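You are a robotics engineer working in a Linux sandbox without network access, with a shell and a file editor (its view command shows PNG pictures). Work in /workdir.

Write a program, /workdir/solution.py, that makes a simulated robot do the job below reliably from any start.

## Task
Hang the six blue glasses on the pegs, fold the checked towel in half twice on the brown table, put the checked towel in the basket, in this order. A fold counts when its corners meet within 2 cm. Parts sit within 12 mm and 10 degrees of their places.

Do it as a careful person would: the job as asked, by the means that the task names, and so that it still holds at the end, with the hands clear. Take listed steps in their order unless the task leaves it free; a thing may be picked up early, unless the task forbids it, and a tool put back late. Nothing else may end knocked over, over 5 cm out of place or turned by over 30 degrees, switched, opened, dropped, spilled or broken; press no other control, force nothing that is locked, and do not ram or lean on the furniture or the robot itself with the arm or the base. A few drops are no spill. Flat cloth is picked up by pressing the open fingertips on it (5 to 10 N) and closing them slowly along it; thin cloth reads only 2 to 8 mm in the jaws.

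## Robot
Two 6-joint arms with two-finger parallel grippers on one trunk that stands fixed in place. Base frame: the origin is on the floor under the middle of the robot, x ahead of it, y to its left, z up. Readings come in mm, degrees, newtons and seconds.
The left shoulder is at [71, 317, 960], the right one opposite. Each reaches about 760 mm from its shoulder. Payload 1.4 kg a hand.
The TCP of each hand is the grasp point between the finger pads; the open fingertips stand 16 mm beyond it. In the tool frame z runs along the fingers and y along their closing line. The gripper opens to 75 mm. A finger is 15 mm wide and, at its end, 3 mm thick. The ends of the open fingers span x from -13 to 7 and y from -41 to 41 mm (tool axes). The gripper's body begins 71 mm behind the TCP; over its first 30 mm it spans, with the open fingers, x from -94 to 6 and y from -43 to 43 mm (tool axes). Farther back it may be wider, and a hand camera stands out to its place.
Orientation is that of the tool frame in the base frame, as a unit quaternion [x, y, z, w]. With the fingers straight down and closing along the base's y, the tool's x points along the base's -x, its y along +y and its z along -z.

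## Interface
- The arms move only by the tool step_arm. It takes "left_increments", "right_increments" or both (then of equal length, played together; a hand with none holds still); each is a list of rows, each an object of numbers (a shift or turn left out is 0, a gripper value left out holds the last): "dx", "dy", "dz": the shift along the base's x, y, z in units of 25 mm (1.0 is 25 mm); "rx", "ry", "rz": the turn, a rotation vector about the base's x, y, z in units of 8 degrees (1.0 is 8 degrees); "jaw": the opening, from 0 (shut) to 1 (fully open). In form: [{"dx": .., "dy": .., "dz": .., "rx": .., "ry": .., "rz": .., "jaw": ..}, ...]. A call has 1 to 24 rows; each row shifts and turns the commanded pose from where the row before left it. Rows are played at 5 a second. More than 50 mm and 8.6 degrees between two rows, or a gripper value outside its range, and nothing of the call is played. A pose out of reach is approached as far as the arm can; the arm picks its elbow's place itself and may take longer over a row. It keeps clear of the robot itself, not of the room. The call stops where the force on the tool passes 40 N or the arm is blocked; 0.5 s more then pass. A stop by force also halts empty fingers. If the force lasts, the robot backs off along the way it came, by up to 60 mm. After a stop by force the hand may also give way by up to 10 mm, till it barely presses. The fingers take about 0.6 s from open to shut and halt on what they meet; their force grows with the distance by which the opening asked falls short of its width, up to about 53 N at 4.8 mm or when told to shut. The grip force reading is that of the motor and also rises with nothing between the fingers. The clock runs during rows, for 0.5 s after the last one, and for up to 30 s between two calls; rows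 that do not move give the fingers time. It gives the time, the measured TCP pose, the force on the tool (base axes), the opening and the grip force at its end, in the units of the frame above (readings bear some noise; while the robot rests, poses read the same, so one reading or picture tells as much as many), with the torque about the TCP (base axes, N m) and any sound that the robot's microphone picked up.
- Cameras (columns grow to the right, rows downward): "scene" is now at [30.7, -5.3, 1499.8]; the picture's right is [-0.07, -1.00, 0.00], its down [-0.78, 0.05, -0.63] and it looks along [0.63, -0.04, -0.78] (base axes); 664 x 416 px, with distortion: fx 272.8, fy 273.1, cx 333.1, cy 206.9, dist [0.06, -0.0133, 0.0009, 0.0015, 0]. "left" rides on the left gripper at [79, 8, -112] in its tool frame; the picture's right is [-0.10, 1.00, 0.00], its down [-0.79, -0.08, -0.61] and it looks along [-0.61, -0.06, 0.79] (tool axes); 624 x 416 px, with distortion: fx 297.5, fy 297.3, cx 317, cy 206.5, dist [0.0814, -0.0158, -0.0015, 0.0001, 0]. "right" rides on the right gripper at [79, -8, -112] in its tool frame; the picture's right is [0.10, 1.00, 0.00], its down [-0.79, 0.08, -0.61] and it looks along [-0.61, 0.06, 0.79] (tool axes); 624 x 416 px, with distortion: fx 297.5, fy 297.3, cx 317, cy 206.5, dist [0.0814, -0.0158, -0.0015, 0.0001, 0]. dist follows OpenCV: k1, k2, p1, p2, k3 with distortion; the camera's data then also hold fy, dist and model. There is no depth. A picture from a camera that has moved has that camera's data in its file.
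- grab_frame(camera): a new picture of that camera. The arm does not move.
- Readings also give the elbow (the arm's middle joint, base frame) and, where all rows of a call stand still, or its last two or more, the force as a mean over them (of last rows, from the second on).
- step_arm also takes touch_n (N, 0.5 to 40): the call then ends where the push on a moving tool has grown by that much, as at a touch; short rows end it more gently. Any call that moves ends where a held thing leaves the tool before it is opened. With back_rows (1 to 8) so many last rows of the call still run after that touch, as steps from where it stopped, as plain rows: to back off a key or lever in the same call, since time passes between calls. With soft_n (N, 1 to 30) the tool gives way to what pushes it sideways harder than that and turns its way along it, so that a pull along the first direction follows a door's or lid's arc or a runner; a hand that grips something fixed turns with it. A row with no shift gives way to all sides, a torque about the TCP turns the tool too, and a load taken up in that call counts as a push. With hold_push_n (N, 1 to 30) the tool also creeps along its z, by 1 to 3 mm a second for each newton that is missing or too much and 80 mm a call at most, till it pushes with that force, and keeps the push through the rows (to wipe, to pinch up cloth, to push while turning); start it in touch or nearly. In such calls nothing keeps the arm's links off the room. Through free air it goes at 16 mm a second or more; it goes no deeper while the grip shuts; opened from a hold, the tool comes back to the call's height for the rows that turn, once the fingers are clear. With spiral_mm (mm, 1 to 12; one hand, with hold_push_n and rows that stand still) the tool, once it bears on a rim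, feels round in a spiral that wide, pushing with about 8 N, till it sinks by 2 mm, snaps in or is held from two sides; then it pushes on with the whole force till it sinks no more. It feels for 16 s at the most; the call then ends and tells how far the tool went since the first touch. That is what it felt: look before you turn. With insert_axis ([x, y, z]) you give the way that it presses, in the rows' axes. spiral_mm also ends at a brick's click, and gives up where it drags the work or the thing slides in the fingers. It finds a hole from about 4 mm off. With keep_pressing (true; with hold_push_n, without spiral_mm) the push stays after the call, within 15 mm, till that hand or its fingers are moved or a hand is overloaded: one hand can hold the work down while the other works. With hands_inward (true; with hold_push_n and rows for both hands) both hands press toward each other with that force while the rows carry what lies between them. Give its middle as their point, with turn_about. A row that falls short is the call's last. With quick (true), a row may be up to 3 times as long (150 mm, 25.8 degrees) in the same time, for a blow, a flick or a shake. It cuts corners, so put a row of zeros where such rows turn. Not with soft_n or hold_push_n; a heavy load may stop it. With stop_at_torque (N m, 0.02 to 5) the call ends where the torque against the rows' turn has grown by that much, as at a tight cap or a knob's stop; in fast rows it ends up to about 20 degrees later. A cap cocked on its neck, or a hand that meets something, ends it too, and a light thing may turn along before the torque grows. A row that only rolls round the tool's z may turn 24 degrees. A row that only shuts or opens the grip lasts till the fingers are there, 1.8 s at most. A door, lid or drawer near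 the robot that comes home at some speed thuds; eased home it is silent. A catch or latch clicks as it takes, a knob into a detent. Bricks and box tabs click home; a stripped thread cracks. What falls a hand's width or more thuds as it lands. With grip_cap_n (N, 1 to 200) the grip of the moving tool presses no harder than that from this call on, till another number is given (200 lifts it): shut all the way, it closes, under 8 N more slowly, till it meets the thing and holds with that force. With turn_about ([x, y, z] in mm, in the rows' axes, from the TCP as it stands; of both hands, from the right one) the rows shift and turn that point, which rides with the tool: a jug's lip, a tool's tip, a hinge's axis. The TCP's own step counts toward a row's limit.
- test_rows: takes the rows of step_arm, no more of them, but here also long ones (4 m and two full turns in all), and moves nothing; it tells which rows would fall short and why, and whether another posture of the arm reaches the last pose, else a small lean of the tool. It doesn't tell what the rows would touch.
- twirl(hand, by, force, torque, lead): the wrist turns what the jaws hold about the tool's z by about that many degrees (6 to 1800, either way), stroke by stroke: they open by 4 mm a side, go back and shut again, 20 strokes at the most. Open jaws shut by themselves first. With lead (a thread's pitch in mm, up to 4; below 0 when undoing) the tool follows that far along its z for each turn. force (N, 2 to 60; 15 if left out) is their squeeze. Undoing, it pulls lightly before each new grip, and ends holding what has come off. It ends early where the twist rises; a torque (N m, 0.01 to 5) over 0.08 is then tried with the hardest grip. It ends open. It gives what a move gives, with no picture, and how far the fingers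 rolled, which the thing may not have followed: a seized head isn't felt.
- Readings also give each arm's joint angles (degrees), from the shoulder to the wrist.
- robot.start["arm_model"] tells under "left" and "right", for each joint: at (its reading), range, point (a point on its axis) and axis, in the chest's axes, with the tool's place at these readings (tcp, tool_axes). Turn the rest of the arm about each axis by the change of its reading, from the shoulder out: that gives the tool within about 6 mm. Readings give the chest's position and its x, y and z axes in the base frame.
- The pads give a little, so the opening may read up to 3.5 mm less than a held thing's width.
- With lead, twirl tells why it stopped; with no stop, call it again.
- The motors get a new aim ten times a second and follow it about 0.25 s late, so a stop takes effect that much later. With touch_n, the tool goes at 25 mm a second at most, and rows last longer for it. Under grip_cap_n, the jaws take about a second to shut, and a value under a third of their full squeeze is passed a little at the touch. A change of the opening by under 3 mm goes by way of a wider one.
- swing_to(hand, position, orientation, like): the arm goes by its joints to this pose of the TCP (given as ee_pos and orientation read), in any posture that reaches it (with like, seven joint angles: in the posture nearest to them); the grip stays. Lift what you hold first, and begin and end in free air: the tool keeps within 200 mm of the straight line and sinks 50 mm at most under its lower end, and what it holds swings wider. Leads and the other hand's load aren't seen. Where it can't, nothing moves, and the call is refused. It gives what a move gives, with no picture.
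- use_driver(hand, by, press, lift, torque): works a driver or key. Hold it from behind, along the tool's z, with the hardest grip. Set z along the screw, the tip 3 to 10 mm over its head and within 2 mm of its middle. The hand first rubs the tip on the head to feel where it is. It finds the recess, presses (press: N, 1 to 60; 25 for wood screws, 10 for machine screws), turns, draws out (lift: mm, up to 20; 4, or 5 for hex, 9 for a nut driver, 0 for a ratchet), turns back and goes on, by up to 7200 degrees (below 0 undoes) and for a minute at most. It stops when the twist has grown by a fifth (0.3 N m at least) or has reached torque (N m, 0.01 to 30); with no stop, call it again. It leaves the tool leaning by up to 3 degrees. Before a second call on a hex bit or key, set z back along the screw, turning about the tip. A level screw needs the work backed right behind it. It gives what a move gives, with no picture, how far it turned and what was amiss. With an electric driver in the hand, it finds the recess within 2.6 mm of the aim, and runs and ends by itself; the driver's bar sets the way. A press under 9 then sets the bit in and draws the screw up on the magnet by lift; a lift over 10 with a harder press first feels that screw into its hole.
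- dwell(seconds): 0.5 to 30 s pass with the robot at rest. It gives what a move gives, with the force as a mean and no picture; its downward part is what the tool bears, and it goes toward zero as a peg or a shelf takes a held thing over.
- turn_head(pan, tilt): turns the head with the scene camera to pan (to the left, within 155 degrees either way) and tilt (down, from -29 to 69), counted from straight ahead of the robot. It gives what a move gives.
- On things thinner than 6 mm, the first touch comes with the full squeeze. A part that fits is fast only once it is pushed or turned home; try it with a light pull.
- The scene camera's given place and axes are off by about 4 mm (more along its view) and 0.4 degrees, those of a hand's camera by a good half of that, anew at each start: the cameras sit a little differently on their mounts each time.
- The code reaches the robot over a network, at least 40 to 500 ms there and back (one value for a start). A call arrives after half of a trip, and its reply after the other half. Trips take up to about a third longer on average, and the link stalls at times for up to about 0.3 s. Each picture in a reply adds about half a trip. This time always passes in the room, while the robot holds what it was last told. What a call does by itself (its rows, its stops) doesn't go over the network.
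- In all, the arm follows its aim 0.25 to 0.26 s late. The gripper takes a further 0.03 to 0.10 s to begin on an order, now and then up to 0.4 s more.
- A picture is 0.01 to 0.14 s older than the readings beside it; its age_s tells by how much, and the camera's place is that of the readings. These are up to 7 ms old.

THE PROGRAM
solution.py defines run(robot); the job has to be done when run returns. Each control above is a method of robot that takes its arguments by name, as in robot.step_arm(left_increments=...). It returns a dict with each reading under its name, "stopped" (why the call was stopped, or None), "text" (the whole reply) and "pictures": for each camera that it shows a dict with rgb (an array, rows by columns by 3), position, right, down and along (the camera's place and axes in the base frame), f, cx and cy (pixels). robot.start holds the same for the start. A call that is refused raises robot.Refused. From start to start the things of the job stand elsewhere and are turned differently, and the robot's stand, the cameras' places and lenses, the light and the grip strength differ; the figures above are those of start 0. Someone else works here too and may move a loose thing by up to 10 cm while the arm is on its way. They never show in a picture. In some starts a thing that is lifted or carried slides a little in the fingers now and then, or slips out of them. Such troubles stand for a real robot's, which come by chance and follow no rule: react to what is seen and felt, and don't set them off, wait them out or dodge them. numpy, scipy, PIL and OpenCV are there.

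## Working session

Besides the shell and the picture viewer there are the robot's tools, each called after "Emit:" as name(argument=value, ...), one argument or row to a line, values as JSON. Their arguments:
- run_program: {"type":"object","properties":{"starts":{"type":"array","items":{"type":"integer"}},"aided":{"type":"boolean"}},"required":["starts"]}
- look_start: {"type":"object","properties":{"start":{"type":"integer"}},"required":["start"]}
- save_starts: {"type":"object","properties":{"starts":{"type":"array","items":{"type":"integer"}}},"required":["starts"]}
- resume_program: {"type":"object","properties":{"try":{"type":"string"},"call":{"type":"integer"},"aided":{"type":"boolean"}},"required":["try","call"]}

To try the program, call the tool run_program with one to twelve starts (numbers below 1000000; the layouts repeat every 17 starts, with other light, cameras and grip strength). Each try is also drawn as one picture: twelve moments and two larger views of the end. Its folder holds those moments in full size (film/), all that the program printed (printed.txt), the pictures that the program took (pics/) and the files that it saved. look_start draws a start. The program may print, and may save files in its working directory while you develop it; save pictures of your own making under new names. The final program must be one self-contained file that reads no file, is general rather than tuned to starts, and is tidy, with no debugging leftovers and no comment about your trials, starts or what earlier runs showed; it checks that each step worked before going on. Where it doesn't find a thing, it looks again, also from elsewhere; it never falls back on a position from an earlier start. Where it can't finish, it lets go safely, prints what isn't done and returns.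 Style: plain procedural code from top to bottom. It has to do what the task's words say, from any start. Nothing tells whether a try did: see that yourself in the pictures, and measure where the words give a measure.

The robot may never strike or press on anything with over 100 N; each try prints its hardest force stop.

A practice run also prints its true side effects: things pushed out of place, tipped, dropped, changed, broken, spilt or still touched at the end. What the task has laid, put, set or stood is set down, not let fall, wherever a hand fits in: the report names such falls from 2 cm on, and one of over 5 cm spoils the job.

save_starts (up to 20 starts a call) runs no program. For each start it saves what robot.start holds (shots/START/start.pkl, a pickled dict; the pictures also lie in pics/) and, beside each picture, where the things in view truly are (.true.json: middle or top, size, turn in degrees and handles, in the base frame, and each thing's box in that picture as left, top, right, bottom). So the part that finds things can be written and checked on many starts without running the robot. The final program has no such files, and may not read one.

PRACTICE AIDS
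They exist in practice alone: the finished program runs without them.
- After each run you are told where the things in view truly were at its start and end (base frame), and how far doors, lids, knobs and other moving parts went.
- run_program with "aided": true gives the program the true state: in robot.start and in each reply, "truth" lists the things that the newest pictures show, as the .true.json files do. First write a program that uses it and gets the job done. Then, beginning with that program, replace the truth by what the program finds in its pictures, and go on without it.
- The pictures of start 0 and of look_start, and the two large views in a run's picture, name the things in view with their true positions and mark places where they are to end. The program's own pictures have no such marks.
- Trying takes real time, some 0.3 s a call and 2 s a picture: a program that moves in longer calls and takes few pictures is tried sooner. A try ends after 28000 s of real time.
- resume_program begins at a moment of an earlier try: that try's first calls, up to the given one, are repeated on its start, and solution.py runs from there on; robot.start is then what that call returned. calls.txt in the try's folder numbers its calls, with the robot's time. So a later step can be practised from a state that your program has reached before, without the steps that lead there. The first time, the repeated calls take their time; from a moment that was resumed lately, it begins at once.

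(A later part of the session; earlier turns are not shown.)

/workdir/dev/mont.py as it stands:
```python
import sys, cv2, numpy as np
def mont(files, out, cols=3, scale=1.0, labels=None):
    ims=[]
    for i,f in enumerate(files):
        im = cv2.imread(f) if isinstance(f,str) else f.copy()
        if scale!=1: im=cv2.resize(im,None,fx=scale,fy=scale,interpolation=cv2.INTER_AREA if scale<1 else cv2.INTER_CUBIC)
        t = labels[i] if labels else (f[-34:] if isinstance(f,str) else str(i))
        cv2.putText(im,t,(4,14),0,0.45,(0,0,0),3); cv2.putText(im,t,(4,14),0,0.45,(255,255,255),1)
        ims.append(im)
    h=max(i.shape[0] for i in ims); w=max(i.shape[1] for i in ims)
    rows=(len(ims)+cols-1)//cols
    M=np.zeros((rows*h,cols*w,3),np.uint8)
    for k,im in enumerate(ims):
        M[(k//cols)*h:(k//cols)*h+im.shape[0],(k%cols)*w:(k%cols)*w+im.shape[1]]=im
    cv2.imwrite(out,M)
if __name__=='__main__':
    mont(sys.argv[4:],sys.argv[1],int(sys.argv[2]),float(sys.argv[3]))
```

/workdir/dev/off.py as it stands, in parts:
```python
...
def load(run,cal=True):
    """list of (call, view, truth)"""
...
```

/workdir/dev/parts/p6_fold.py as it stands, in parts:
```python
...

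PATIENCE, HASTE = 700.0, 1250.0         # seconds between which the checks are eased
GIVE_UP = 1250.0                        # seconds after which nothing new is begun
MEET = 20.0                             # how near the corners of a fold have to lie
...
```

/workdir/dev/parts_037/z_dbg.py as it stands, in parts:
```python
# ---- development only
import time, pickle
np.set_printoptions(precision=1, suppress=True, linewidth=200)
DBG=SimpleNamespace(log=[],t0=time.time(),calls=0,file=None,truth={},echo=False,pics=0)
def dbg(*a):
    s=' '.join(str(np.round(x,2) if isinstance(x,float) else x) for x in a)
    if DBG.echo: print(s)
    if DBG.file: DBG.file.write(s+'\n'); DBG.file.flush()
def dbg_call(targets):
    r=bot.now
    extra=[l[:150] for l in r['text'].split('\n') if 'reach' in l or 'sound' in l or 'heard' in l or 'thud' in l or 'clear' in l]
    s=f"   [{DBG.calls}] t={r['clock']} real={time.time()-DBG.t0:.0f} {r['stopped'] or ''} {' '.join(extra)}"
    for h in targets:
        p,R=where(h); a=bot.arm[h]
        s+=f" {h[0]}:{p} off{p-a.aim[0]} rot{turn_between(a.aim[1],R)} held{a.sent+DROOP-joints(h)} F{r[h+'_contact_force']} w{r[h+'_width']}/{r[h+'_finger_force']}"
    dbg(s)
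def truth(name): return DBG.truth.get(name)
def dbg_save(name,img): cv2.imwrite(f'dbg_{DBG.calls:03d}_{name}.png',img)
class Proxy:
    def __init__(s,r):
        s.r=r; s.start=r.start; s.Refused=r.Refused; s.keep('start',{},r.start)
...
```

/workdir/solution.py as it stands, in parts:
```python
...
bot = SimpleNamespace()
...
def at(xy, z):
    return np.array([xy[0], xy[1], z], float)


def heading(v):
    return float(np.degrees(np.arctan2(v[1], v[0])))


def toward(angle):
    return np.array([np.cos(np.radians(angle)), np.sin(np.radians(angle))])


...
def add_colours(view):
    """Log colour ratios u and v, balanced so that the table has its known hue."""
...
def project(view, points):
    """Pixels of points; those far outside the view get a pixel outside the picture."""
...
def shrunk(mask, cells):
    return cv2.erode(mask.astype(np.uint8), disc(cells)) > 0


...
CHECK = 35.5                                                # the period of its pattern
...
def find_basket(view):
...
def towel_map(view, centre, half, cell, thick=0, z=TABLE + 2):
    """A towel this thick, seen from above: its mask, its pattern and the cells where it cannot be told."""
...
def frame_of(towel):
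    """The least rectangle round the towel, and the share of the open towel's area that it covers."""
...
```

Emit:
run_program(
  starts=[187,188,189,190,191,192,193,194,195,196,197,198],
  aided=false,
)

```text
start 187: the program ran to its end; ended at 1270 s after 567 calls; force stops 1, the hardest at 40 N; side effects: none; picture: runs/037_start187/film.png
truly, at the start (base frame, mm): 
truly, at the end (base frame, mm): blue glass middle [615.0, 533.0, 805.0], turned -155.0 degrees; blue glass middle [609.0, 387.0, 805.0], turned -90.0 degrees; blue glass middle [613.0, 457.0, 805.0], turned -60.0 degrees; blue glass middle [685.0, 530.0, 805.0], turned -54.0 degrees; blue glass middle [686.0, 386.0, 805.0], turned -108.0 degrees; blue glass middle [688.0, 457.0, 805.0], turned -89.0 degrees; checked towel middle [477.0, 80.0, 758.0], its own corners [[458.0, -99.0, 766.0], [473.0, 233.0, 771.0], [474.0, 256.0, 787.0], [473.0, -89.0, 762.0]], 33% lying open; brown table top [696.0, -143.0, 750.0], turned -90.0 degrees; towel basket top [482.0, -335.0, 754.0], turned -68.0 degrees; draining tray middle [450.0, 458.0, 755.0], turned -99.0 degrees; basket middle [482.0, -335.0, 775.0], turned -68.0 degrees
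Another go at the towel: it lies 379 by 248 mm and shows 82% of its area.
Another go at the towel: it lies 380 by 155 mm and shows 51% of its area.
Another go at the towel: it lies 393 by 155 mm and shows 52% of its area.
Another go at the towel: stopped in row 7 (right hand): the held thing left the tool; the commanded pose is now the measured one.
Another go at the towel: the corners of the second fold lie about 63 mm apart.
Another go at the towel: it lies 342 by 138 mm and shows 34% of its area.
Another go at the towel: stopped in row 9 (left hand): the force on the tool passed its limit at 40 N (the readings are from after the stop); the commanded pose is now the measured one.
Another go at the towel: it lies 381 by 98 mm and shows 32% of its area.
Another go at the towel: it lies 384 by 115 mm and shows 36% of its area.
Another go at the towel: the towel is not in the fingers.
Another go at the towel: it lies 384 by 107 mm and shows 35% of its area.
Not done: folding the towel and putting it in the basket (the time is up).

start 188: the program ran to its end; ended at 1354 s after 684 calls; force stops 0; side effects: none; picture: runs/037_start188/film.png
truly, at the start (base frame, mm): 
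truly, at the end (base frame, mm): blue glass middle [516.0, 536.0, 805.0], turned -107.0 degrees; blue glass middle [517.0, 460.0, 805.0], turned -104.0 degrees; blue glass middle [514.0, 383.0, 805.0], turned -75.0 degrees; blue glass middle [591.0, 530.0, 805.0], turned -116.0 degrees; blue glass middle [591.0, 458.0, 805.0], turned -98.0 degrees; blue glass middle [588.0, 383.0, 805.0], turned -65.0 degrees; checked towel middle [494.0, 32.0, 755.0], its own corners [[296.0, -64.0, 761.0], [656.0, -117.0, 762.0], [628.0, 129.0, 773.0], [371.0, 155.0, 752.0]], 81% lying open; brown table top [595.0, -144.0, 750.0], turned -90.0 degrees; towel basket top [447.0, -323.0, 754.0], turned -114.0 degrees; draining tray middle [358.0, 436.0, 755.0], turned -89.0 degrees; basket middle [447.0, -323.0, 775.0], turned -114.0 degrees; glass stand middle [550.0, 460.0, 787.0], turned -90.0 degrees; tumbler middle [560.0, -525.0, 796.0], turned -90.0 degrees; tumbler middle [572.0, -618.0, 796.0], turned -90.0 degrees
Another go at a glass: stopped in row 4 (left hand): the held thing left the tool; the commanded pose is now the measured one.
Another go at the towel: its corners have shifted about 22 mm apart in the basket.
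Another go at the towel: the towel is not in the fingers.
Another go at the towel: it lies 369 by 145 mm and shows 31% of its area.
Another go at the towel: it lies 315 by 249 mm and shows 67% of its area.
Another go at the towel: the fingers met something above the table.
Another go at the towel: it lies 381 by 264 mm and shows 84% of its area.
Not done: folding the towel and putting it in the basket (the time is up).

start 189: the program ran to its end; ended at 1112 s after 564 calls; force stops 0; side effects: none; picture: runs/037_start189/film.png
truly, at the start (base frame, mm): 
truly, at the end (base frame, mm): blue glass middle [512.0, 434.0, 805.0], turned -120.0 degrees; blue glass middle [514.0, 360.0, 805.0], turned -18.0 degrees; blue glass middle [515.0, 283.0, 805.0], turned -40.0 degrees; blue glass middle [584.0, 428.0, 805.0], turned -118.0 degrees; blue glass middle [589.0, 356.0, 805.0], turned -5.0 degrees; blue glass middle [589.0, 284.0, 805.0], turned -18.0 degrees; checked towel middle [450.0, -418.0, 760.0], its own corners [[406.0, -505.0, 758.0], [414.0, -524.0, 759.0], [417.0, -531.0, 762.0], [402.0, -500.0, 757.0]], 25% lying open; brown table top [595.0, -244.0, 750.0], turned -90.0 degrees; towel basket top [466.0, -405.0, 754.0], turned -84.0 degrees; draining tray middle [355.0, 344.0, 755.0], turned -92.0 degrees; basket middle [466.0, -405.0, 775.0], turned -84.0 degrees; glass stand middle [550.0, 360.0, 787.0], turned -90.0 degrees; tumbler middle [560.0, -625.0, 796.0], turned -90.0 degrees
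Another go at the towel: it lies 361 by 275 mm and shows 82% of its area.
Another go at the towel: it lies 382 by 257 mm and shows 83% of its area.
Another go at the towel: the towel is not in the fingers.
Another go at the towel: the towel is not in the fingers.
Another go at the towel: the towel is not in the fingers.
Another go at the towel: the towel is not in the fingers.
Another go at the towel: the towel is not in the fingers.
Another go at the towel: it lies 385 by 234 mm and shows 81% of its area.
Another go at the towel: it lies 370 by 186 mm and shows 45% of its area.
Another go at the towel: the next corner is out of reach.
Not done well: the towel lies folded in the basket, but its corners are about 31 mm apart.

start 190: the program ran to its end; ended at 1307 s after 639 calls; force stops 0; side effects: none; picture: runs/037_start190/film.png
truly, at the start (base frame, mm): blue glass middle [490.0, 521.0, 801.0], turned -86.0 degrees; blue glass middle [496.0, 434.0, 801.0], turned -86.0 degrees; blue glass middle [502.0, 346.0, 801.0], turned -86.0 degrees; blue glass middle [400.0, 515.0, 801.0], turned -86.0 degrees; blue glass middle [406.0, 427.0, 801.0], turned -86.0 degrees; blue glass middle [412.0, 340.0, 801.0], turned -86.0 degrees; checked towel middle [521.0, 118.0, 774.0], its own corners [[510.0, 139.0, 751.0], [525.0, 23.0, 763.0], [530.0, 114.0, 813.0], [509.0, 256.0, 751.0]], 21% lying open; brown table top [695.0, -144.0, 750.0], turned -90.0 degrees; towel basket top [538.0, -289.0, 754.0], turned -66.0 degrees; draining tray middle [451.0, 430.0, 755.0], turned -86.0 degrees
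truly, at the end (base frame, mm): blue glass middle [617.0, 535.0, 805.0], turned -152.0 degrees; blue glass middle [616.0, 456.0, 805.0], turned -46.0 degrees; blue glass middle [616.0, 384.0, 805.0], turned -50.0 degrees; blue glass middle [690.0, 534.0, 805.0], turned -84.0 degrees; blue glass middle [691.0, 460.0, 805.0], turned -51.0 degrees; blue glass middle [691.0, 388.0, 805.0], turned -73.0 degrees; checked towel middle [524.0, 83.0, 753.0], its own corners [[401.0, 258.0, 760.0], [415.0, -92.0, 764.0], [661.0, -57.0, 752.0], [618.0, 251.0, 755.0]], 82% lying open; brown table top [695.0, -144.0, 750.0], turned -90.0 degrees; towel basket top [537.0, -291.0, 754.0], turned -66.0 degrees; draining tray middle [451.0, 430.0, 755.0], turned -86.0 degrees; basket middle [537.0, -291.0, 775.0], turned -66.0 degrees
Another go at the towel: the corners of the second fold lie about 20 mm apart.
Another go at the towel: it lies 337 by 150 mm and shows 37% of its area.
Another go at the towel: its near edge lies 12 mm out of true.
Another go at the towel: an edge of the towel is not to be seen.
Another go at the towel: there is no room for the hands.
Another go at the towel: it lies 219 by 190 mm and shows 28% of its area.
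Another go at the towel: it lies 225 by 163 mm and shows 27% of its area.
Another go at the towel: its near edge lies 24 mm out of true.
Not done: folding the towel and putting it in the basket (the time is up).

start 191: the program ran to its end; ended at 1450 s after 624 calls; force stops 1, the hardest at 40 N; side effects: none; picture: runs/037_start191/film.png
truly, at the start (base frame, mm): blue glass middle [458.0, 373.0, 801.0], turned -97.0 degrees; blue glass middle [447.0, 286.0, 801.0], turned -97.0 degrees; blue glass middle [437.0, 199.0, 801.0], turned -97.0 degrees; blue glass middle [368.0, 384.0, 801.0], turned -97.0 degrees; blue glass middle [358.0, 297.0, 801.0], turned -97.0 degrees; blue glass middle [347.0, 210.0, 801.0], turned -97.0 degrees; checked towel middle [471.0, -32.0, 774.0], its own corners [[460.0, -11.0, 751.0], [474.0, -127.0, 763.0], [480.0, -36.0, 813.0], [459.0, 106.0, 751.0]], 21% lying open; brown table top [645.0, -294.0, 750.0], turned -90.0 degrees; towel basket top [440.0, -409.0, 754.0], turned -89.0 degrees; draining tray middle [403.0, 292.0, 755.0], turned -97.0 degrees; glass stand middle [600.0, 310.0, 787.0], turned -90.0 degrees
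truly, at the end (base frame, mm): blue glass middle [562.0, 386.0, 805.0], turned -112.0 degrees; blue glass middle [566.0, 310.0, 805.0], turned -18.0 degrees; blue glass middle [560.0, 239.0, 805.0], turned -53.0 degrees; blue glass middle [637.0, 385.0, 805.0], turned -77.0 degrees; blue glass middle [642.0, 309.0, 805.0], turned -35.0 degrees; blue glass middle [632.0, 238.0, 805.0], turned -56.0 degrees; checked towel middle [469.0, -29.0, 755.0], its own corners [[370.0, 164.0, 755.0], [352.0, -93.0, 758.0], [517.0, -145.0, 794.0], [522.0, 109.0, 772.0]], 65% lying open; brown table top [645.0, -294.0, 750.0], turned -90.0 degrees; towel basket top [422.0, -430.0, 754.0], turned -90.0 degrees; basket middle [422.0, -430.0, 775.0], turned -90.0 degrees; draining tray middle [403.0, 292.0, 755.0], turned -97.0 degrees; glass stand middle [601.0, 310.0, 787.0], turned -90.0 degrees
Another go at the towel: its near edge lies 15 mm out of true.
Another go at the towel: an edge of the towel is not to be seen.
Another go at the towel: it lies 378 by 141 mm and shows 41% of its area.
Another go at the towel: stopped in row 3 (left hand): the force on the tool passed its limit at 40 N (the readings are from after the stop); the commanded pose is now the measured one.
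Another go at the towel: it lies 363 by 189 mm and shows 38% of its area.
Another go at the towel: it lies 361 by 240 mm and shows 73% of its area.
Another go at the towel: its near edge lies 20 mm out of true.
Another go at the towel: the corners of the second fold lie about 57 mm apart.
Another go at the towel: it lies 236 by 167 mm and shows 28% of its area.
Another go at the towel: it lies 333 by 237 mm and shows 68% of its area.
Not done: folding the towel and putting it in the basket (the time is up).

start 192: the program ran to its end; ended at 729 s after 397 calls; force stops 0; side effects: none; picture: runs/037_start192/film.png
truly, at the start (base frame, mm): blue glass middle [493.0, 536.0, 801.0], turned -87.0 degrees; blue glass middle [497.0, 449.0, 801.0], turned -87.0 degrees; blue glass middle [502.0, 361.0, 801.0], turned -87.0 degrees; blue glass middle [403.0, 532.0, 801.0], turned -87.0 degrees; blue glass middle [408.0, 444.0, 801.0], turned -87.0 degrees; blue glass middle [412.0, 356.0, 801.0], turned -87.0 degrees; checked towel middle [521.0, 118.0, 774.0], its own corners [[510.0, 139.0, 751.0], [525.0, 23.0, 763.0], [530.0, 114.0, 813.0], [509.0, 256.0, 751.0]], 21% lying open; brown table top [695.0, -144.0, 750.0], turned -90.0 degrees; towel basket top [541.0, -297.0, 754.0], turned -89.0 degrees; draining tray middle [452.0, 446.0, 755.0], turned -87.0 degrees
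truly, at the end (base frame, mm): blue glass middle [614.0, 534.0, 805.0], turned -155.0 degrees; blue glass middle [611.0, 385.0, 805.0], turned -77.0 degrees; blue glass middle [613.0, 456.0, 805.0], turned -67.0 degrees; blue glass middle [689.0, 458.0, 805.0], turned -55.0 degrees; blue glass middle [687.0, 388.0, 805.0], turned -83.0 degrees; blue glass middle [691.0, 533.0, 805.0], turned -116.0 degrees; checked towel middle [503.0, -343.0, 760.0], its own corners [[438.0, -401.0, 755.0], [436.0, -430.0, 755.0], [431.0, -431.0, 763.0], [457.0, -425.0, 755.0]], 26% lying open; brown table top [695.0, -144.0, 750.0], turned -90.0 degrees; towel basket top [527.0, -349.0, 754.0], turned -95.0 degrees; draining tray middle [452.0, 446.0, 755.0], turned -87.0 degrees; basket middle [527.0, -349.0, 775.0], turned -95.0 degrees
Another go at the towel: it lies 344 by 264 mm and shows 81% of its area.
Another go at the towel: it lies 354 by 248 mm and shows 79% of its area.
Another go at the towel: an edge of the towel is not to be seen.
Another go at the towel: it lies 365 by 227 mm and shows 74% of its area.
Another go at the towel: an arm fell short of its pose.
Another go at the towel: its near edge lies 18 mm out of true.

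start 193: the program ran to its end; ended at 829 s after 393 calls; force stops 0; side effects: none; picture: runs/037_start193/film.png
truly, at the start (base frame, mm): 
truly, at the end (base frame, mm): blue glass middle [610.0, 431.0, 805.0], turned -70.0 degrees; blue glass middle [611.0, 283.0, 805.0], turned -67.0 degrees; blue glass middle [612.0, 356.0, 805.0], turned -81.0 degrees; blue glass middle [687.0, 428.0, 805.0], turned -56.0 degrees; blue glass middle [687.0, 356.0, 805.0], turned -44.0 degrees; blue glass middle [685.0, 284.0, 805.0], turned -67.0 degrees; checked towel middle [540.0, -398.0, 761.0], its own corners [[463.0, -469.0, 755.0], [468.0, -479.0, 759.0], [471.0, -461.0, 761.0], [497.0, -461.0, 755.0]], 24% lying open; brown table top [695.0, -244.0, 750.0], turned -90.0 degrees; towel basket top [557.0, -391.0, 754.0], turned -105.0 degrees; draining tray middle [455.0, 360.0, 755.0], turned -90.0 degrees; basket middle [557.0, -391.0, 775.0], turned -105.0 degrees
Another go at the towel: it lies 358 by 242 mm and shows 73% of its area.
Another go at the towel: it lies 369 by 248 mm and shows 81% of its area.
Another go at the towel: it lies 384 by 256 mm and shows 81% of its area.
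Another go at the towel: it lies 370 by 248 mm and shows 81% of its area.
Another go at the towel: the arms would touch each other.
Another go at the towel: its near edge lies 30 mm out of true.

start 194: the program ran to its end; ended at 1284 s after 631 calls; force stops 0; side effects: none; picture: runs/037_start194/film.png
truly, at the start (base frame, mm): 
truly, at the end (base frame, mm): blue glass middle [610.0, 432.0, 805.0], turned -70.0 degrees; blue glass middle [613.0, 355.0, 805.0], turned -41.0 degrees; blue glass middle [614.0, 283.0, 805.0], turned -55.0 degrees; blue glass middle [686.0, 429.0, 805.0], turned -88.0 degrees; blue glass middle [688.0, 358.0, 805.0], turned -43.0 degrees; blue glass middle [687.0, 283.0, 805.0], turned -67.0 degrees; checked towel middle [477.0, -117.0, 763.0], its own corners [[472.0, -228.0, 764.0], [531.0, -99.0, 751.0], [466.0, -207.0, 751.0], [473.0, -206.0, 752.0]], 24% lying open; brown table top [695.0, -244.0, 750.0], turned -90.0 degrees; towel basket top [525.0, -400.0, 754.0], turned -94.0 degrees; draining tray middle [455.0, 360.0, 755.0], turned -90.0 degrees; basket middle [525.0, -400.0, 775.0], turned -94.0 degrees
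Another go at the towel: its near edge lies 10 mm out of true.
Another go at the towel: it lies 383 by 200 mm and shows 70% of its area.
Another go at the towel: it lies 390 by 194 mm and shows 66% of its area.
Another go at the towel: it lies 388 by 200 mm and shows 70% of its area.
Another go at the towel: its near edge lies 12 mm out of true.
Another go at the towel: the corners of the second fold lie about 24 mm apart.
Another go at the towel: it lies 344 by 173 mm and shows 41% of its area.
Another go at the towel: its near edge lies 16 mm out of true.
Another go at the towel: an edge of the towel is not to be seen.
Another go at the towel: its corners have shifted about 81 mm apart in the basket.
Another go at the towel: it lies 216 by 158 mm and shows 27% of its area.
Not done: folding the towel and putting it in the basket (the time is up).

start 195: the program ran to its end; ended at 1072 s after 505 calls; force stops 0; side effects: none; picture: runs/037_start195/film.png
truly, at the start (base frame, mm): 
truly, at the end (base frame, mm): blue glass middle [515.0, 580.0, 805.0], turned -114.0 degrees; blue glass middle [515.0, 508.0, 805.0], turned -93.0 degrees; blue glass middle [515.0, 434.0, 805.0], turned -66.0 degrees; blue glass middle [591.0, 579.0, 805.0], turned -116.0 degrees; blue glass middle [590.0, 506.0, 805.0], turned -92.0 degrees; blue glass middle [590.0, 435.0, 805.0], turned -78.0 degrees; checked towel middle [424.0, -248.0, 762.0], its own corners [[425.0, -312.0, 777.0], [386.0, -276.0, 768.0], [370.0, -344.0, 766.0], [379.0, -351.0, 766.0]], 26% lying open; brown table top [596.0, -93.0, 750.0], turned -90.0 degrees; towel basket top [389.0, -245.0, 754.0], turned -90.0 degrees; draining tray middle [355.0, 498.0, 755.0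], turned -95.0 degrees; basket middle [389.0, -245.0, 775.0], turned -90.0 degrees; tumbler middle [560.0, -475.0, 796.0], turned -90.0 degrees; glass stand middle [550.0, 510.0, 787.0], turned -90.0 degrees; tumbler middle [572.0, -568.0, 796.0], turned -90.0 degrees
Another go at the towel: it lies 350 by 242 mm and shows 78% of its area.
Another go at the towel: it lies 365 by 252 mm and shows 82% of its area.
Another go at the towel: it lies 356 by 258 mm and shows 82% of its area.
Another go at the towel: its near edge lies 25 mm out of true.
Another go at the towel: the arms would touch each other.
Another go at the towel: its near edge lies 34 mm out of true.
Another go at the towel: its near edge lies 24 mm out of true.
Not done well: the towel lies folded in the basket, but its corners are about 31 mm apart.

start 196: the program ran to its end; ended at 1270 s after 609 calls; force stops 0; side effects: none; picture: runs/037_start196/film.png
truly, at the start (base frame, mm): 
truly, at the end (base frame, mm): blue glass middle [466.0, 486.0, 805.0], turned -110.0 degrees; blue glass middle [463.0, 409.0, 805.0], turned -95.0 degrees; blue glass middle [465.0, 335.0, 805.0], turned -42.0 degrees; blue glass middle [536.0, 478.0, 805.0], turned -114.0 degrees; blue glass middle [541.0, 410.0, 805.0], turned -77.0 degrees; blue glass middle [540.0, 335.0, 805.0], turned -13.0 degrees; checked towel middle [473.0, 45.0, 757.0], its own corners [[356.0, -140.0, 758.0], [385.0, 219.0, 756.0], [531.0, 229.0, 793.0], [522.0, -115.0, 761.0]], 68% lying open; brown table top [546.0, -193.0, 750.0], turned -90.0 degrees; towel basket top [361.0, -331.0, 754.0], turned -103.0 degrees; draining tray middle [307.0, 407.0, 755.0], turned -94.0 degrees; basket middle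 [361.0, -331.0, 775.0], turned -103.0 degrees; glass stand middle [500.0, 410.0, 787.0], turned -90.0 degrees; tumbler middle [510.0, -575.0, 796.0], turned -90.0 degrees; tumbler middle [522.0, -668.0, 796.0], turned -90.0 degrees
Another go at the towel: its near edge lies 14 mm out of true.
Another go at the towel: it lies 278 by 213 mm and shows 40% of its area.
Another go at the towel: the next corner is out of reach.
Another go at the towel: it lies 332 by 264 mm and shows 74% of its area.
Another go at the towel: the arms would touch each other.
Another go at the towel: its near edge lies 21 mm out of true.
Another go at the towel: its near edge lies 23 mm out of true.
Another go at the towel: an edge of the towel is not to be seen.
Not done: folding the towel and putting it in the basket (the time is up).

start 197: the program ran to its end; ended at 1287 s after 603 calls; force stops 0; side effects: none; picture: runs/037_start197/film.png
truly, at the start (base frame, mm): blue glass middle [491.0, 435.0, 801.0], turned -86.0 degrees; blue glass middle [497.0, 347.0, 801.0], turned -86.0 degrees; blue glass middle [503.0, 260.0, 801.0], turned -86.0 degrees; blue glass middle [401.0, 429.0, 801.0], turned -86.0 degrees; blue glass middle [407.0, 341.0, 801.0], turned -86.0 degrees; blue glass middle [413.0, 254.0, 801.0], turned -86.0 degrees; checked towel middle [521.0, 18.0, 774.0], its own corners [[510.0, 39.0, 751.0], [524.0, -77.0, 763.0], [530.0, 14.0, 813.0], [509.0, 156.0, 751.0]], 21% lying open; brown table top [695.0, -244.0, 750.0], turned -90.0 degrees; towel basket top [529.0, -326.0, 754.0], turned -68.0 degrees; draining tray middle [452.0, 344.0, 755.0], turned -86.0 degrees; basket middle [529.0, -326.0, 775.0], turned -68.0 degrees
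truly, at the end (base frame, mm): blue glass middle [616.0, 435.0, 805.0], turned -79.0 degrees; blue glass middle [614.0, 358.0, 805.0], turned -47.0 degrees; blue glass middle [608.0, 295.0, 805.0], turned -87.0 degrees; blue glass middle [689.0, 434.0, 805.0], turned -84.0 degrees; blue glass middle [686.0, 358.0, 805.0], turned -52.0 degrees; blue glass middle [686.0, 286.0, 805.0], turned -62.0 degrees; checked towel middle [528.0, -1.0, 755.0], its own corners [[366.0, 157.0, 754.0], [455.0, -175.0, 764.0], [587.0, -138.0, 762.0], [609.0, 98.0, 751.0]], 72% lying open; brown table top [695.0, -244.0, 750.0], turned -90.0 degrees; towel basket top [522.0, -350.0, 754.0], turned -70.0 degrees; draining tray middle [454.0, 363.0, 755.0], turned -87.0 degrees; basket middle [522.0, -350.0, 775.0], turned -70.0 degrees
Another go at the towel: it lies 361 by 276 mm and shows 74% of its area.
Another go at the towel: its near edge lies 12 mm out of true.
Another go at the towel: it lies 378 by 155 mm and shows 50% of its area.
Another go at the towel: its near edge lies 20 mm out of true.
Another go at the towel: it lies 383 by 257 mm and shows 82% of its area.
Another go at the towel: it lies 381 by 258 mm and shows 82% of its area.
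Another go at the towel: it lies 393 by 241 mm and shows 81% of its area.
Another go at the towel: the towel is not in the fingers.
Another go at the towel: its near edge lies 16 mm out of true.
Another go at the towel: the corners of the second fold lie about 37 mm apart.
Another go at the towel: it lies 379 by 141 mm and shows 41% of its area.
Another go at the towel: an edge of the towel is not to be seen.
Not done: folding the towel and putting it in the basket (the time is up).

start 198: the program ran to its end; ended at 1528 s after 773 calls; force stops 0; side effects: none; picture: runs/037_start198/film.png
truly, at the start (base frame, mm): 
truly, at the end (base frame, mm): blue glass middle [516.0, 581.0, 805.0], turned -109.0 degrees; blue glass middle [514.0, 511.0, 805.0], turned -101.0 degrees; blue glass middle [516.0, 435.0, 805.0], turned -62.0 degrees; blue glass middle [590.0, 579.0, 805.0], turned -113.0 degrees; blue glass middle [590.0, 507.0, 805.0], turned -98.0 degrees; blue glass middle [591.0, 436.0, 805.0], turned -62.0 degrees; checked towel middle [372.0, -228.0, 762.0], its own corners [[354.0, -311.0, 761.0], [319.0, -289.0, 756.0], [317.0, -312.0, 758.0], [311.0, -301.0, 765.0]], 24% lying open; brown table top [595.0, -94.0, 750.0], turned -90.0 degrees; towel basket top [416.0, -233.0, 754.0], turned -108.0 degrees; draining tray middle [360.0, 502.0, 755.0], turned -94.0 degrees; basket middle [416.0, -233.0, 775.0], turned -108.0 degrees; glass stand middle [550.0, 510.0, 787.0], turned -90.0 degrees; tumbler middle [560.0, -475.0, 796.0], turned -90.0 degrees; tumbler middle [572.0, -568.0, 796.0], turned -90.0 degrees
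Another go at the towel: there is no room for the hand.
Another go at the towel: the towel is not in the fingers.
Another go at the towel: there is no room for the hand.
Another go at the towel: there is no room for the hand.
Another go at the towel: an edge of the towel is not to be seen.
Another go at the towel: it lies 256 by 168 mm and shows 31% of its area.
Another go at the towel: it lies 290 by 131 mm and shows 24% of its area.
Another go at the towel: there is no room for the hand.
Another go at the towel: an edge of the towel is not to be seen.
Not done: folding the towel and putting it in the basket (the time is up).
```

```bash
cd /workdir/dev; cp ../solution.py solution_037.py; sed -i 's/^PATIENCE, HASTE = 700.0, 1250.0         #/PATIENCE, HASTE = 3000.0, 4800.0        #/; s/^GIVE_UP = 1250.0 /GIVE_UP = 5200.0 /' parts/p6_fold.py; python3 build.py final; diff solution_037.py ../solution.py
python3 - <<'E'
import glob,cv2,os
from mont import mont
ims=[];labs=[]
for s in (192,193,189,195):
    P=sorted(glob.glob(f'../runs/037_start{s}/pics/*.png'))
    R=[p for p in P if 'right' in p]; S=[p for p in P if 'scene' in p]
    for p in (R[-2],R[-1]): ims.append(cv2.resize(cv2.imread(p)[60:330,140:500],(480,360),interpolation=cv2.INTER_CUBIC)); labs.append(f'{s} '+os.path.basename(p))
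    ims.append(cv2.resize(cv2.imread(S[-1])[90:300,300:580],(480,360),interpolation=cv2.INTER_CUBIC)); labs.append(f'{s} '+os.path.basename(S[-1]))
mont(ims,'m1.png',3,1,labs)
E
ls ../runs/037_start192; ls ../runs/037_start192/pics | tail -8; tail -3 ../runs/037_start192/calls.txt | cut -c1-300; cat ../runs/037_start192/pics/$(ls ../runs/037_start192/pics | grep json | tail -1)
```

```text
1736,1737c1736,1737
< PATIENCE, HASTE = 700.0, 1250.0         # seconds between which the checks are eased
< GIVE_UP = 1250.0                        # seconds after which nothing new is begun
---
> PATIENCE, HASTE = 3000.0, 4800.0        # seconds between which the checks are eased
> GIVE_UP = 5200.0                        # seconds after which nothing new is begun
calls.txt
film
film.png
pics
printed.txt
solution.py
417_scene.json
417_scene.png
428_scene.json
428_scene.png
429_scene.json
429_scene.png
431_right.json
431_right.png
395 726.0 s step_arm
396 726.1 s grab_frame
397 728.7 s step_arm
{"position": [347.3, -426.0, 1073.2], "right": [-0.0684, 0.9953, -0.0686], "down": [0.7463, 0.0967, 0.6586], "along": [0.6621, -0.0061, -0.7494], "f": 297.5, "cx": 317.0, "cy": 206.5, "fy": 297.3, "dist": [0.0814, -0.0158, -0.0015, 0.0001, 0], "model": "radial", "age_s": 0.035}
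```

View /workdir/dev/m1.png

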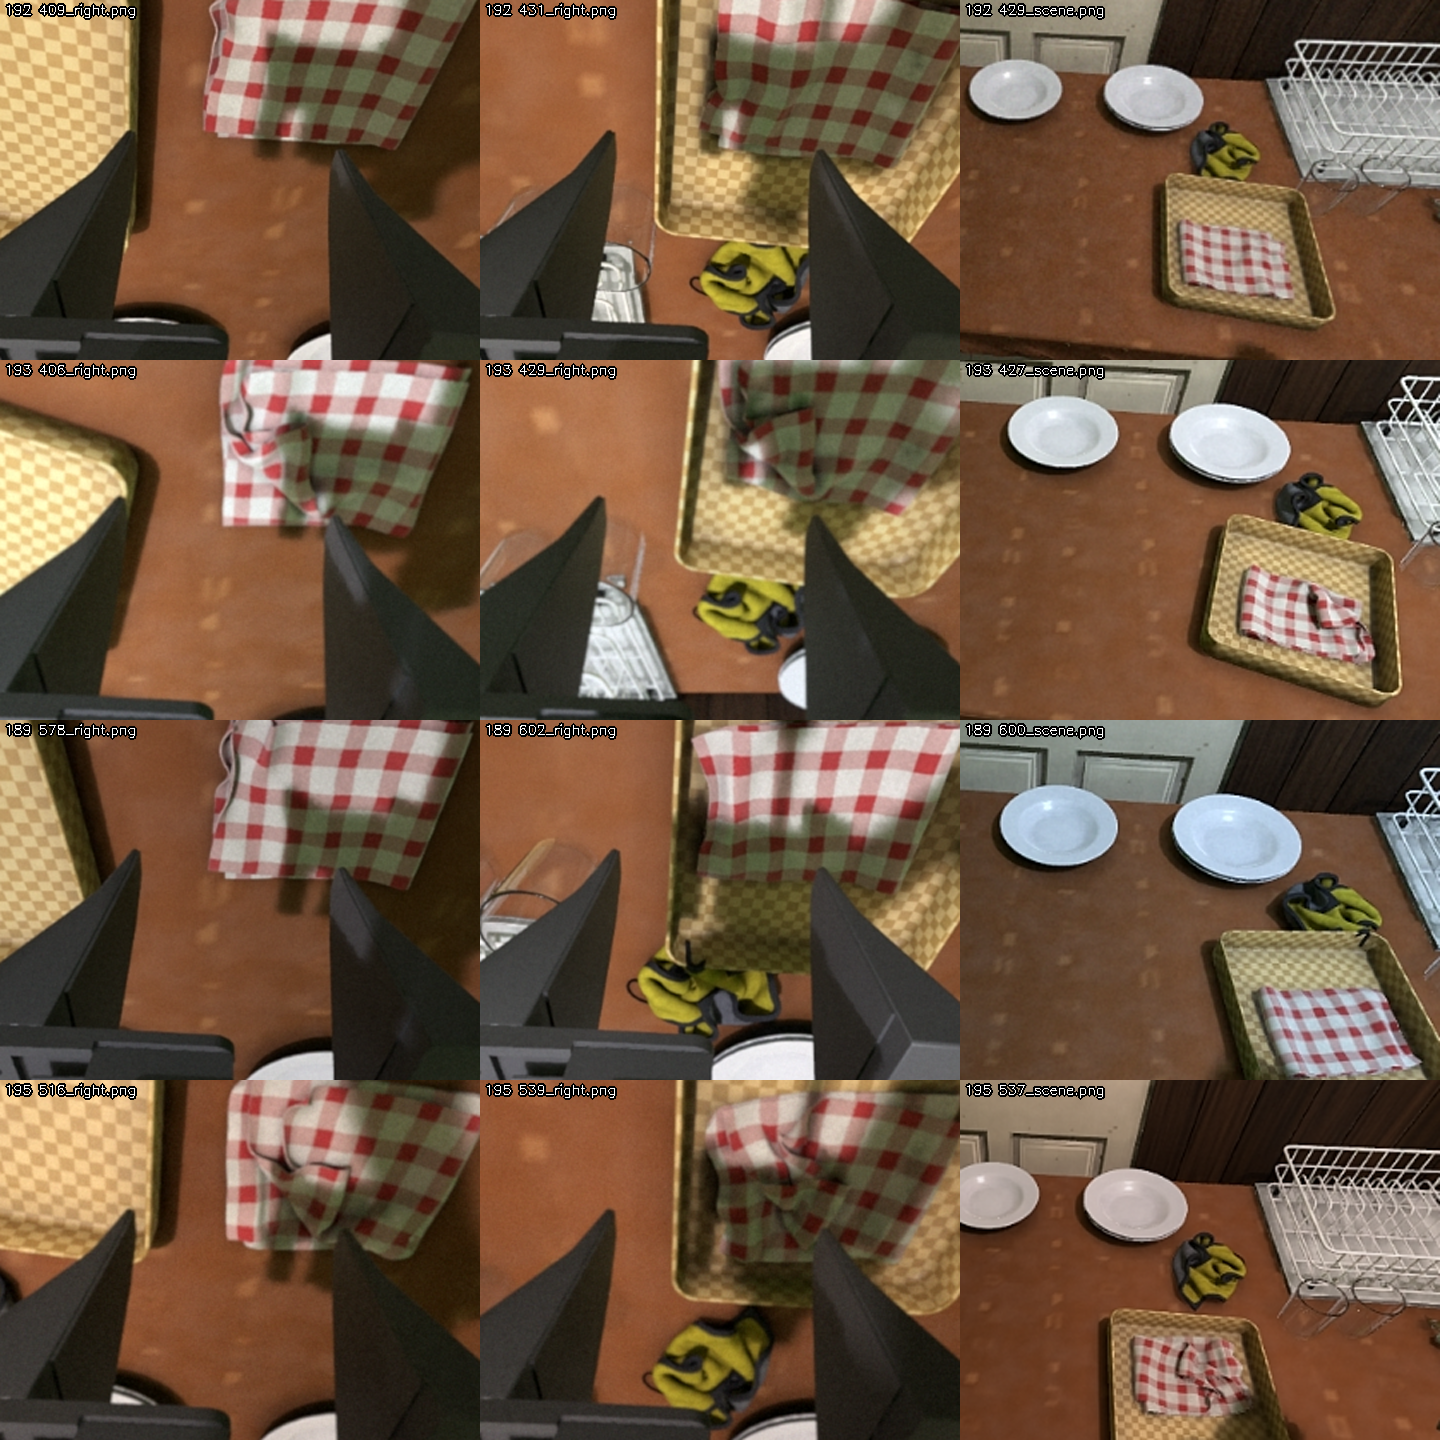

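```bash
cd /workdir/dev; cat > t_lump.py <<'E'
import sys,glob,json,os,pickle,cv2,numpy as np
from multiprocessing import Pool
from mont import mont
g={}; exec(compile(open('/workdir/solution.py').read(),'s','exec'),g); globals().update({k:v for k,v in g.items() if not k.startswith('__')})
g['robot_mask']=lambda v:np.zeros(v['u'].shape,bool)
def view(p):
    j=json.load(open(p[:-4]+'.json')); v=dict(j,rgb=cv2.imread(p)[...,::-1].copy(),name='scene'); v['place']=np.array(j['position'],float)
    v['axes']=Rotation.from_matrix([j['right'],j['down'],j['along']]).as_matrix(); add_colours(v); return v
def evenness(towel, frame):
    used = shrunk(towel.mask, 7 / towel.cell)
    points, dye = towel.grid[used], towel.dye[used]
    weakest = []
    for out, inward in itertools.product((-28, 28), (-45, 0)):
        away = points - (frame.middle + frame.across * out + frame.along * inward)
        weight = np.exp(-(away ** 2).sum(1) / (2 * 26 ** 2))
        shade = dye - np.average(dye, weights=weight)
        shares = [np.abs(shade * weight @ np.exp(2j * np.pi * away @ toward(heading(way) + np.arange(-16, 17)) / CHECK)).max() ** 2
                  for way in (frame.across, frame.along)]
        weakest.append(2 * sum(shares) / weight.sum() / (shade ** 2 @ weight))
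    return weakest
def one(d):
    bot.balance={}; bot.stands=[np.array([900.,900,0])]; bot.tray=np.array([900.,900,0]); bot.edge=150; bot.basket=None; out=[]; bk=[]
    P=sorted(glob.glob(d+'/pics/*scene.png')); 
    for p in P[:5]: view(p)
    for k,p in enumerate(P[7:]):
        try:
            v=view(p)
            if d[-3:] in('192',) : bk.append((os.path.basename(p)[:3],bot.__setattr__('basket',find_basket(v)) or bot.basket.round().tolist()))
            t=towel_map(v,(470,-100),420,1.5,15); f=frame_of(t)
        except Exception as e: continue
        if 175<f.long<234 and 120<f.short<165 and f.area>0.2 and f.across[0]>0.75 and f.filled>0.75:
            m=project(v,at(f.middle,760)).astype(int); im=cv2.imread(p)[max(m[1]-36,0):m[1]+36,m[0]-48:m[0]+48]
            out.append((min(evenness(t,f)),np.round(evenness(t,f),2),d[-3:]+' '+os.path.basename(p)[:3],cv2.resize(im,(192,144),interpolation=cv2.INTER_CUBIC)))
    return out,bk
if __name__=='__main__':
    R=Pool(os.cpu_count()).map(one,sorted(glob.glob('../runs/03[67]_*')),1)
    for o,b in R:
        if b: print(b)
    A=sorted([x for o,_ in R for x in o],key=lambda x:x[0])
    mont([x[3] for x in A],'m1.png',8,1,[f'{x[2]} {x[0]:.2f}' for x in A]); print(len(A))
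E
nproc; time timeout 200 python3 t_lump.py
```

```text
2
real	3m20.012s
user	0m0.662s
sys	0m0.087s
```

View /workdir/dev/m1.png

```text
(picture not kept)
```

```bash
cd /workdir/dev; pkill -f t_lump; python3 - <<'E'
s=open('t_lump.py').read()
s=s[:s.index('def one(d):')]+'''
import time
A=[]; t0=time.time()
for d in sorted(glob.glob('../runs/03[67]_*'),reverse=True):
    bot.balance={}; bot.stands=[np.array([900.,900,0])]; bot.tray=np.array([900.,900,0]); bot.edge=150; bot.basket=None
    P=sorted(glob.glob(d+'/pics/*.png'))
    for p,q in zip(P[30:],P[31:]):
        if not('scene' in p and 'right' in q and int(os.path.basename(q)[:3])-int(os.path.basename(p)[:3])<=4): continue
        if time.time()-t0>45: break
        try: v=view(p); t=towel_map(v,(470,-150),380,1.5,15); f=frame_of(t)
        except Exception as e: continue
        if 175<f.long<234 and 120<f.short<165 and f.area>0.2 and f.across[0]>0.75 and f.filled>0.75:
            m=project(v,at(f.middle,760)).astype(int); im=cv2.imread(p)[max(m[1]-36,0):m[1]+36,m[0]-48:m[0]+48]
            A.append((min(evenness(t,f)),d[-3:]+' '+os.path.basename(p)[:3],cv2.resize(im,(192,144),interpolation=cv2.INTER_CUBIC)))
A.sort(key=lambda x:x[0]); mont([x[2] for x in A],'m2.png',7,1,[f'{x[1]} {x[0]:.2f}' for x in A]); print(len(A),time.time()-t0)
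bot.balance={}; bot.basket=None
for p in sorted(glob.glob('../runs/037_start192/pics/*scene.png'))[7::2][:14]:
    bot.basket=find_basket(view(p)); print(os.path.basename(p)[:3],bot.basket.round(),end='; ',flush=True)
'''
open('t_lump.py','w').write(s.replace('from multiprocessing import Pool\n',''))
E
time OMP_NUM_THREADS=1 OPENBLAS_NUM_THREADS=1 timeout 80 python3 t_lump.py
```

```text
48 45.09272480010986
Traceback (most recent call last):
  File "/workdir/dev/t_lump.py", line 37, in <module>
    bot.basket=find_basket(view(p)); print(os.path.basename(p)[:3],bot.basket.round(),end='; ',flush=True)
               ~~~~~~~~~~~^^^^^^^^^
  File "s", line 1045, in find_basket
Unseen: the basket is not to be seen

real	0m45.939s
user	0m35.760s
sys	0m8.572s
```

View /workdir/dev/m2.png

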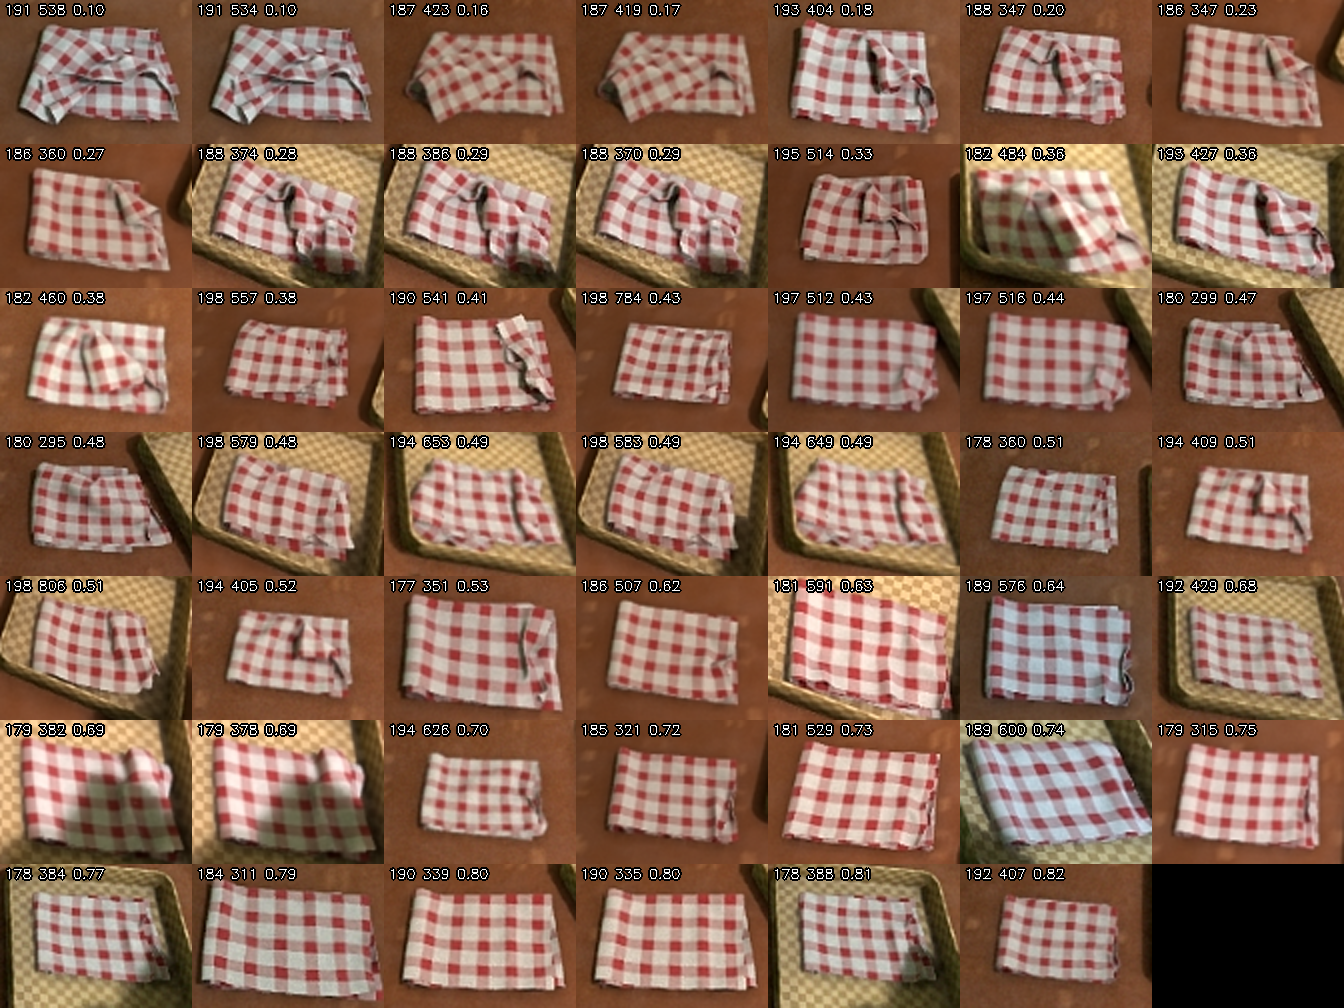

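```bash
cd /workdir/dev; for s in 182 186 177 179 181; do echo == $s; grep -E "SUB (pulled|released|smoothed)" ../runs/036_start$s/log.txt | head -3; done; grep -A9 "SUB pulled" ../runs/036_start182/log.txt | cut -c1-175 | sed 's/held\[[^]]*\]//; s/rot\[[^]]*\]//'; grep -A9 "SUB pulled" ../runs/036_start179/log.txt | cut -c1-175 | sed 's/held\[[^]]*\]//; s/rot\[[^]]*\]//'
python3 - <<'E'
s=open('t_lump.py').read()
s=s[:s.index('import time')]+'''
bot.balance={}; bot.basket=None
for p in sorted(glob.glob('../runs/037_start192/pics/*scene.png'))[6:][::2]+sorted(glob.glob('../runs/037_start192/pics/*scene.png'))[-3:]:
    try: bot.basket=None; print(os.path.basename(p)[:3],find_basket(view(p)).round(),end='; ',flush=True)
    except Miss: print(os.path.basename(p)[:3],'-',end='; ')
'''
open('t_b192.py','w').write(s)
E
OMP_NUM_THREADS=1 OPENBLAS_NUM_THREADS=1 timeout 40 python3 t_b192.py
```

```text
== 182
SUB pulled [[-4, 370, 48], [4, 9, 5], [-7, 371, 19], [23, 1, 1]] spread 370 top 798.0
SUB released [[3, 10, 20], [3, 9, 5], [3, 46, 16], [23, 1, 1]] spread 48 top 789.0
SUB smoothed [[2, 10, 23], [1, 5, 3], [3, 42, 16], [22, 0, 1]] spread 45 top 789.0
== 186
SUB pulled [[-5, 10, 5], [0, 335, 47], [-11, 371, 13], [16, -4, 1]] spread 375 top 797.0
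SUB released [[-5, 5, 2], [4, -35, 1], [7, -19, 16], [16, -4, 1]] spread 40 top 781.0
SUB smoothed [[-5, 5, 2], [4, -35, 1], [7, -24, 10], [16, -4, 1]] spread 40 top 780.0
== 177
SUB pulled [[0, 361, 52], [2, 6, 11], [41, 16, 18], [2, 347, 23]] spread 356 top 802.0
SUB released [[7, -38, 4], [7, -25, 1], [32, -23, 3], [20, -8, 18]] spread 34 top 790.0
SUB smoothed [[7, -39, 3], [7, -26, 1], [32, -24, 3], [15, -9, 17]] spread 31 top 781.0
== 179
SUB pulled [[0, 355, 49], [-1, 7, 8], [-2, 372, 24], [6, 1, 7]] spread 371 top 799.0
SUB released [[4, 6, 10], [0, 6, 8], [8, 25, 26], [6, 1, 7]] spread 24 top 776.0
SUB smoothed [[3, 6, 6], [0, 6, 4], [4, 20, 19], [6, 0, 2]] spread 20 top 769.0
== 181
SUB pulled [[-2, 364, 51], [-5, 8, 1], [-5, 374, 21], [1, 4, 1]] spread 370 top 801.0
SUB released [[4, 15, 9], [-4, 8, 1], [-36, 191, 1], [1, 4, 1]] spread 189 top 781.0
SUB smoothed [[4, 15, 7], [-5, 8, 1], [-36, 191, 1], [0, 4, 1]] spread 189 top 781.0
SUB pulled [[-4, 370, 48], [4, 9, 5], [-7, 371, 19], [23, 1, 1]] spread 370 top 798.0
   [412] t=772.8 real=2477   l:[378.8 -77.9 831.5] off[-2.8  0.8  3.5]   F[-3.4, 3.4, -0.3] w3.1/6.2
   [413] t=774.8 real=2487   l:[ 380.4 -126.2  783.8] off[ 0.6 -0.   4.8]   F[-3.6, 4.1, -0.3] w3.1/6.2
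   [414] t=776.0 real=2494   l:[ 379.2 -128.   779. ] off[-0.6 -1.9 -0. ]   F[-4.6, 5.2, 0.1] w3.1/6.4
   [415] t=777.5 real=2500   l:[ 379.  -127.   769.6] off[-0.8 -0.9  4.6]   F[0.6, -0.4, 2.2] w3.1/5.6
   [416] t=778.9 real=2507   l:[ 378.9 -127.   768.7] off[-0.9 -0.9  3.7]   F[-0.2, -0.3, 1.1] w21.8/0.1
   [417] t=781.4 real=2519   l:[ 380.8 -176.2  770.8] off[ 1.2 -0.   5.8]   F[-4.3, 6.1, 1.4] w21.8/0.1
   [418] t=783.0 real=2522   l:[ 378.9 -173.2  807.3] off[-0.7  2.9 -5.7]   F[-0.3, 0.0, -1.7] w21.8/0.1
SUB released [[3, 10, 20], [3, 9, 5], [3, 46, 16], [23, 1, 1]] spread 48 top 789.0
   [419] t=784.8 real=2524   l:[359.4 -97.5 804.6] off[-6.5  4.9 -7.4]   F[4.4, -4.0, -0.2] w0.0/41.5
SUB pulled [[0, 355, 49], [-1, 7, 8], [-2, 372, 24], [6, 1, 7]] spread 371 top 799.0
   [270] t=488.4 real=1581   l:[383.   11.4 831.9] off[-1.   6.   3.9]   F[-3.8, 3.4, -0.9] w3.3/12.4
   [271] t=490.5 real=1596   l:[380.8 -33.1 780.4] off[-1.8  6.8  1.4]   F[-3.3, 4.1, -0.7] w3.3/12.8
   [272] t=491.7 real=1603   l:[386.1 -41.4 778.6] off[ 3.5 -1.4 -0.4]   F[-4.9, 5.3, -0.3] w3.3/12.9
   [273] t=493.1 real=1611   l:[381.3 -38.7 767.4] off[-1.3  1.3  2.4]   F[-0.9, 0.5, 1.6] w3.3/12.2
   [274] t=494.7 real=1619   l:[381.1 -38.6 764.3] off[-1.4  1.3 -0.7]   F[-0.2, 0.4, 1.0] w22.0/0.1
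   [275] t=497.2 real=1636   l:[384.7 -86.9 767.9] off[1.6 3.1 2.9]   F[-3.8, 5.3, -0.3] w22.0/0.1
   [276] t=498.6 real=1644   l:[382.5 -87.8 807.1] off[-0.6  2.2 -5.9]   F[1.4, -0.2, -0.4] w22.0/0.1
SUB released [[4, 6, 10], [0, 6, 8], [8, 25, 26], [6, 1, 7]] spread 24 top 776.0
   [277] t=500.2 real=1646   l:[366.6 -23.2 805.7] off[-1.9  1.2 -6.3]   F[4.0, -3.3, 0.1] w0.0/42.1
126 -; 165 -; 168 [ 552. -305.    1.]; 190 -; 209 [ 553. -300.   -1.]; 218 -; 238 -; 243 [ 540. -358.   -6.]; 261 -; 266 [ 539. -359.   -6.]; 285 [ 538. -359.   -6.]; 304 -; 312 [ 540. -358.   -6.]; 318 [ 539. -358.   -6.]; 334 -; 343 [ 539. -359.   -6.]; 359 -; 380 [ 539. -358.   -6.]; 417 -; 429 [ 539. -359.   -6.]; 417 -; 428 [ 540. -358.   -6.]; 429 [ 539. -359.   -6.]; 
```

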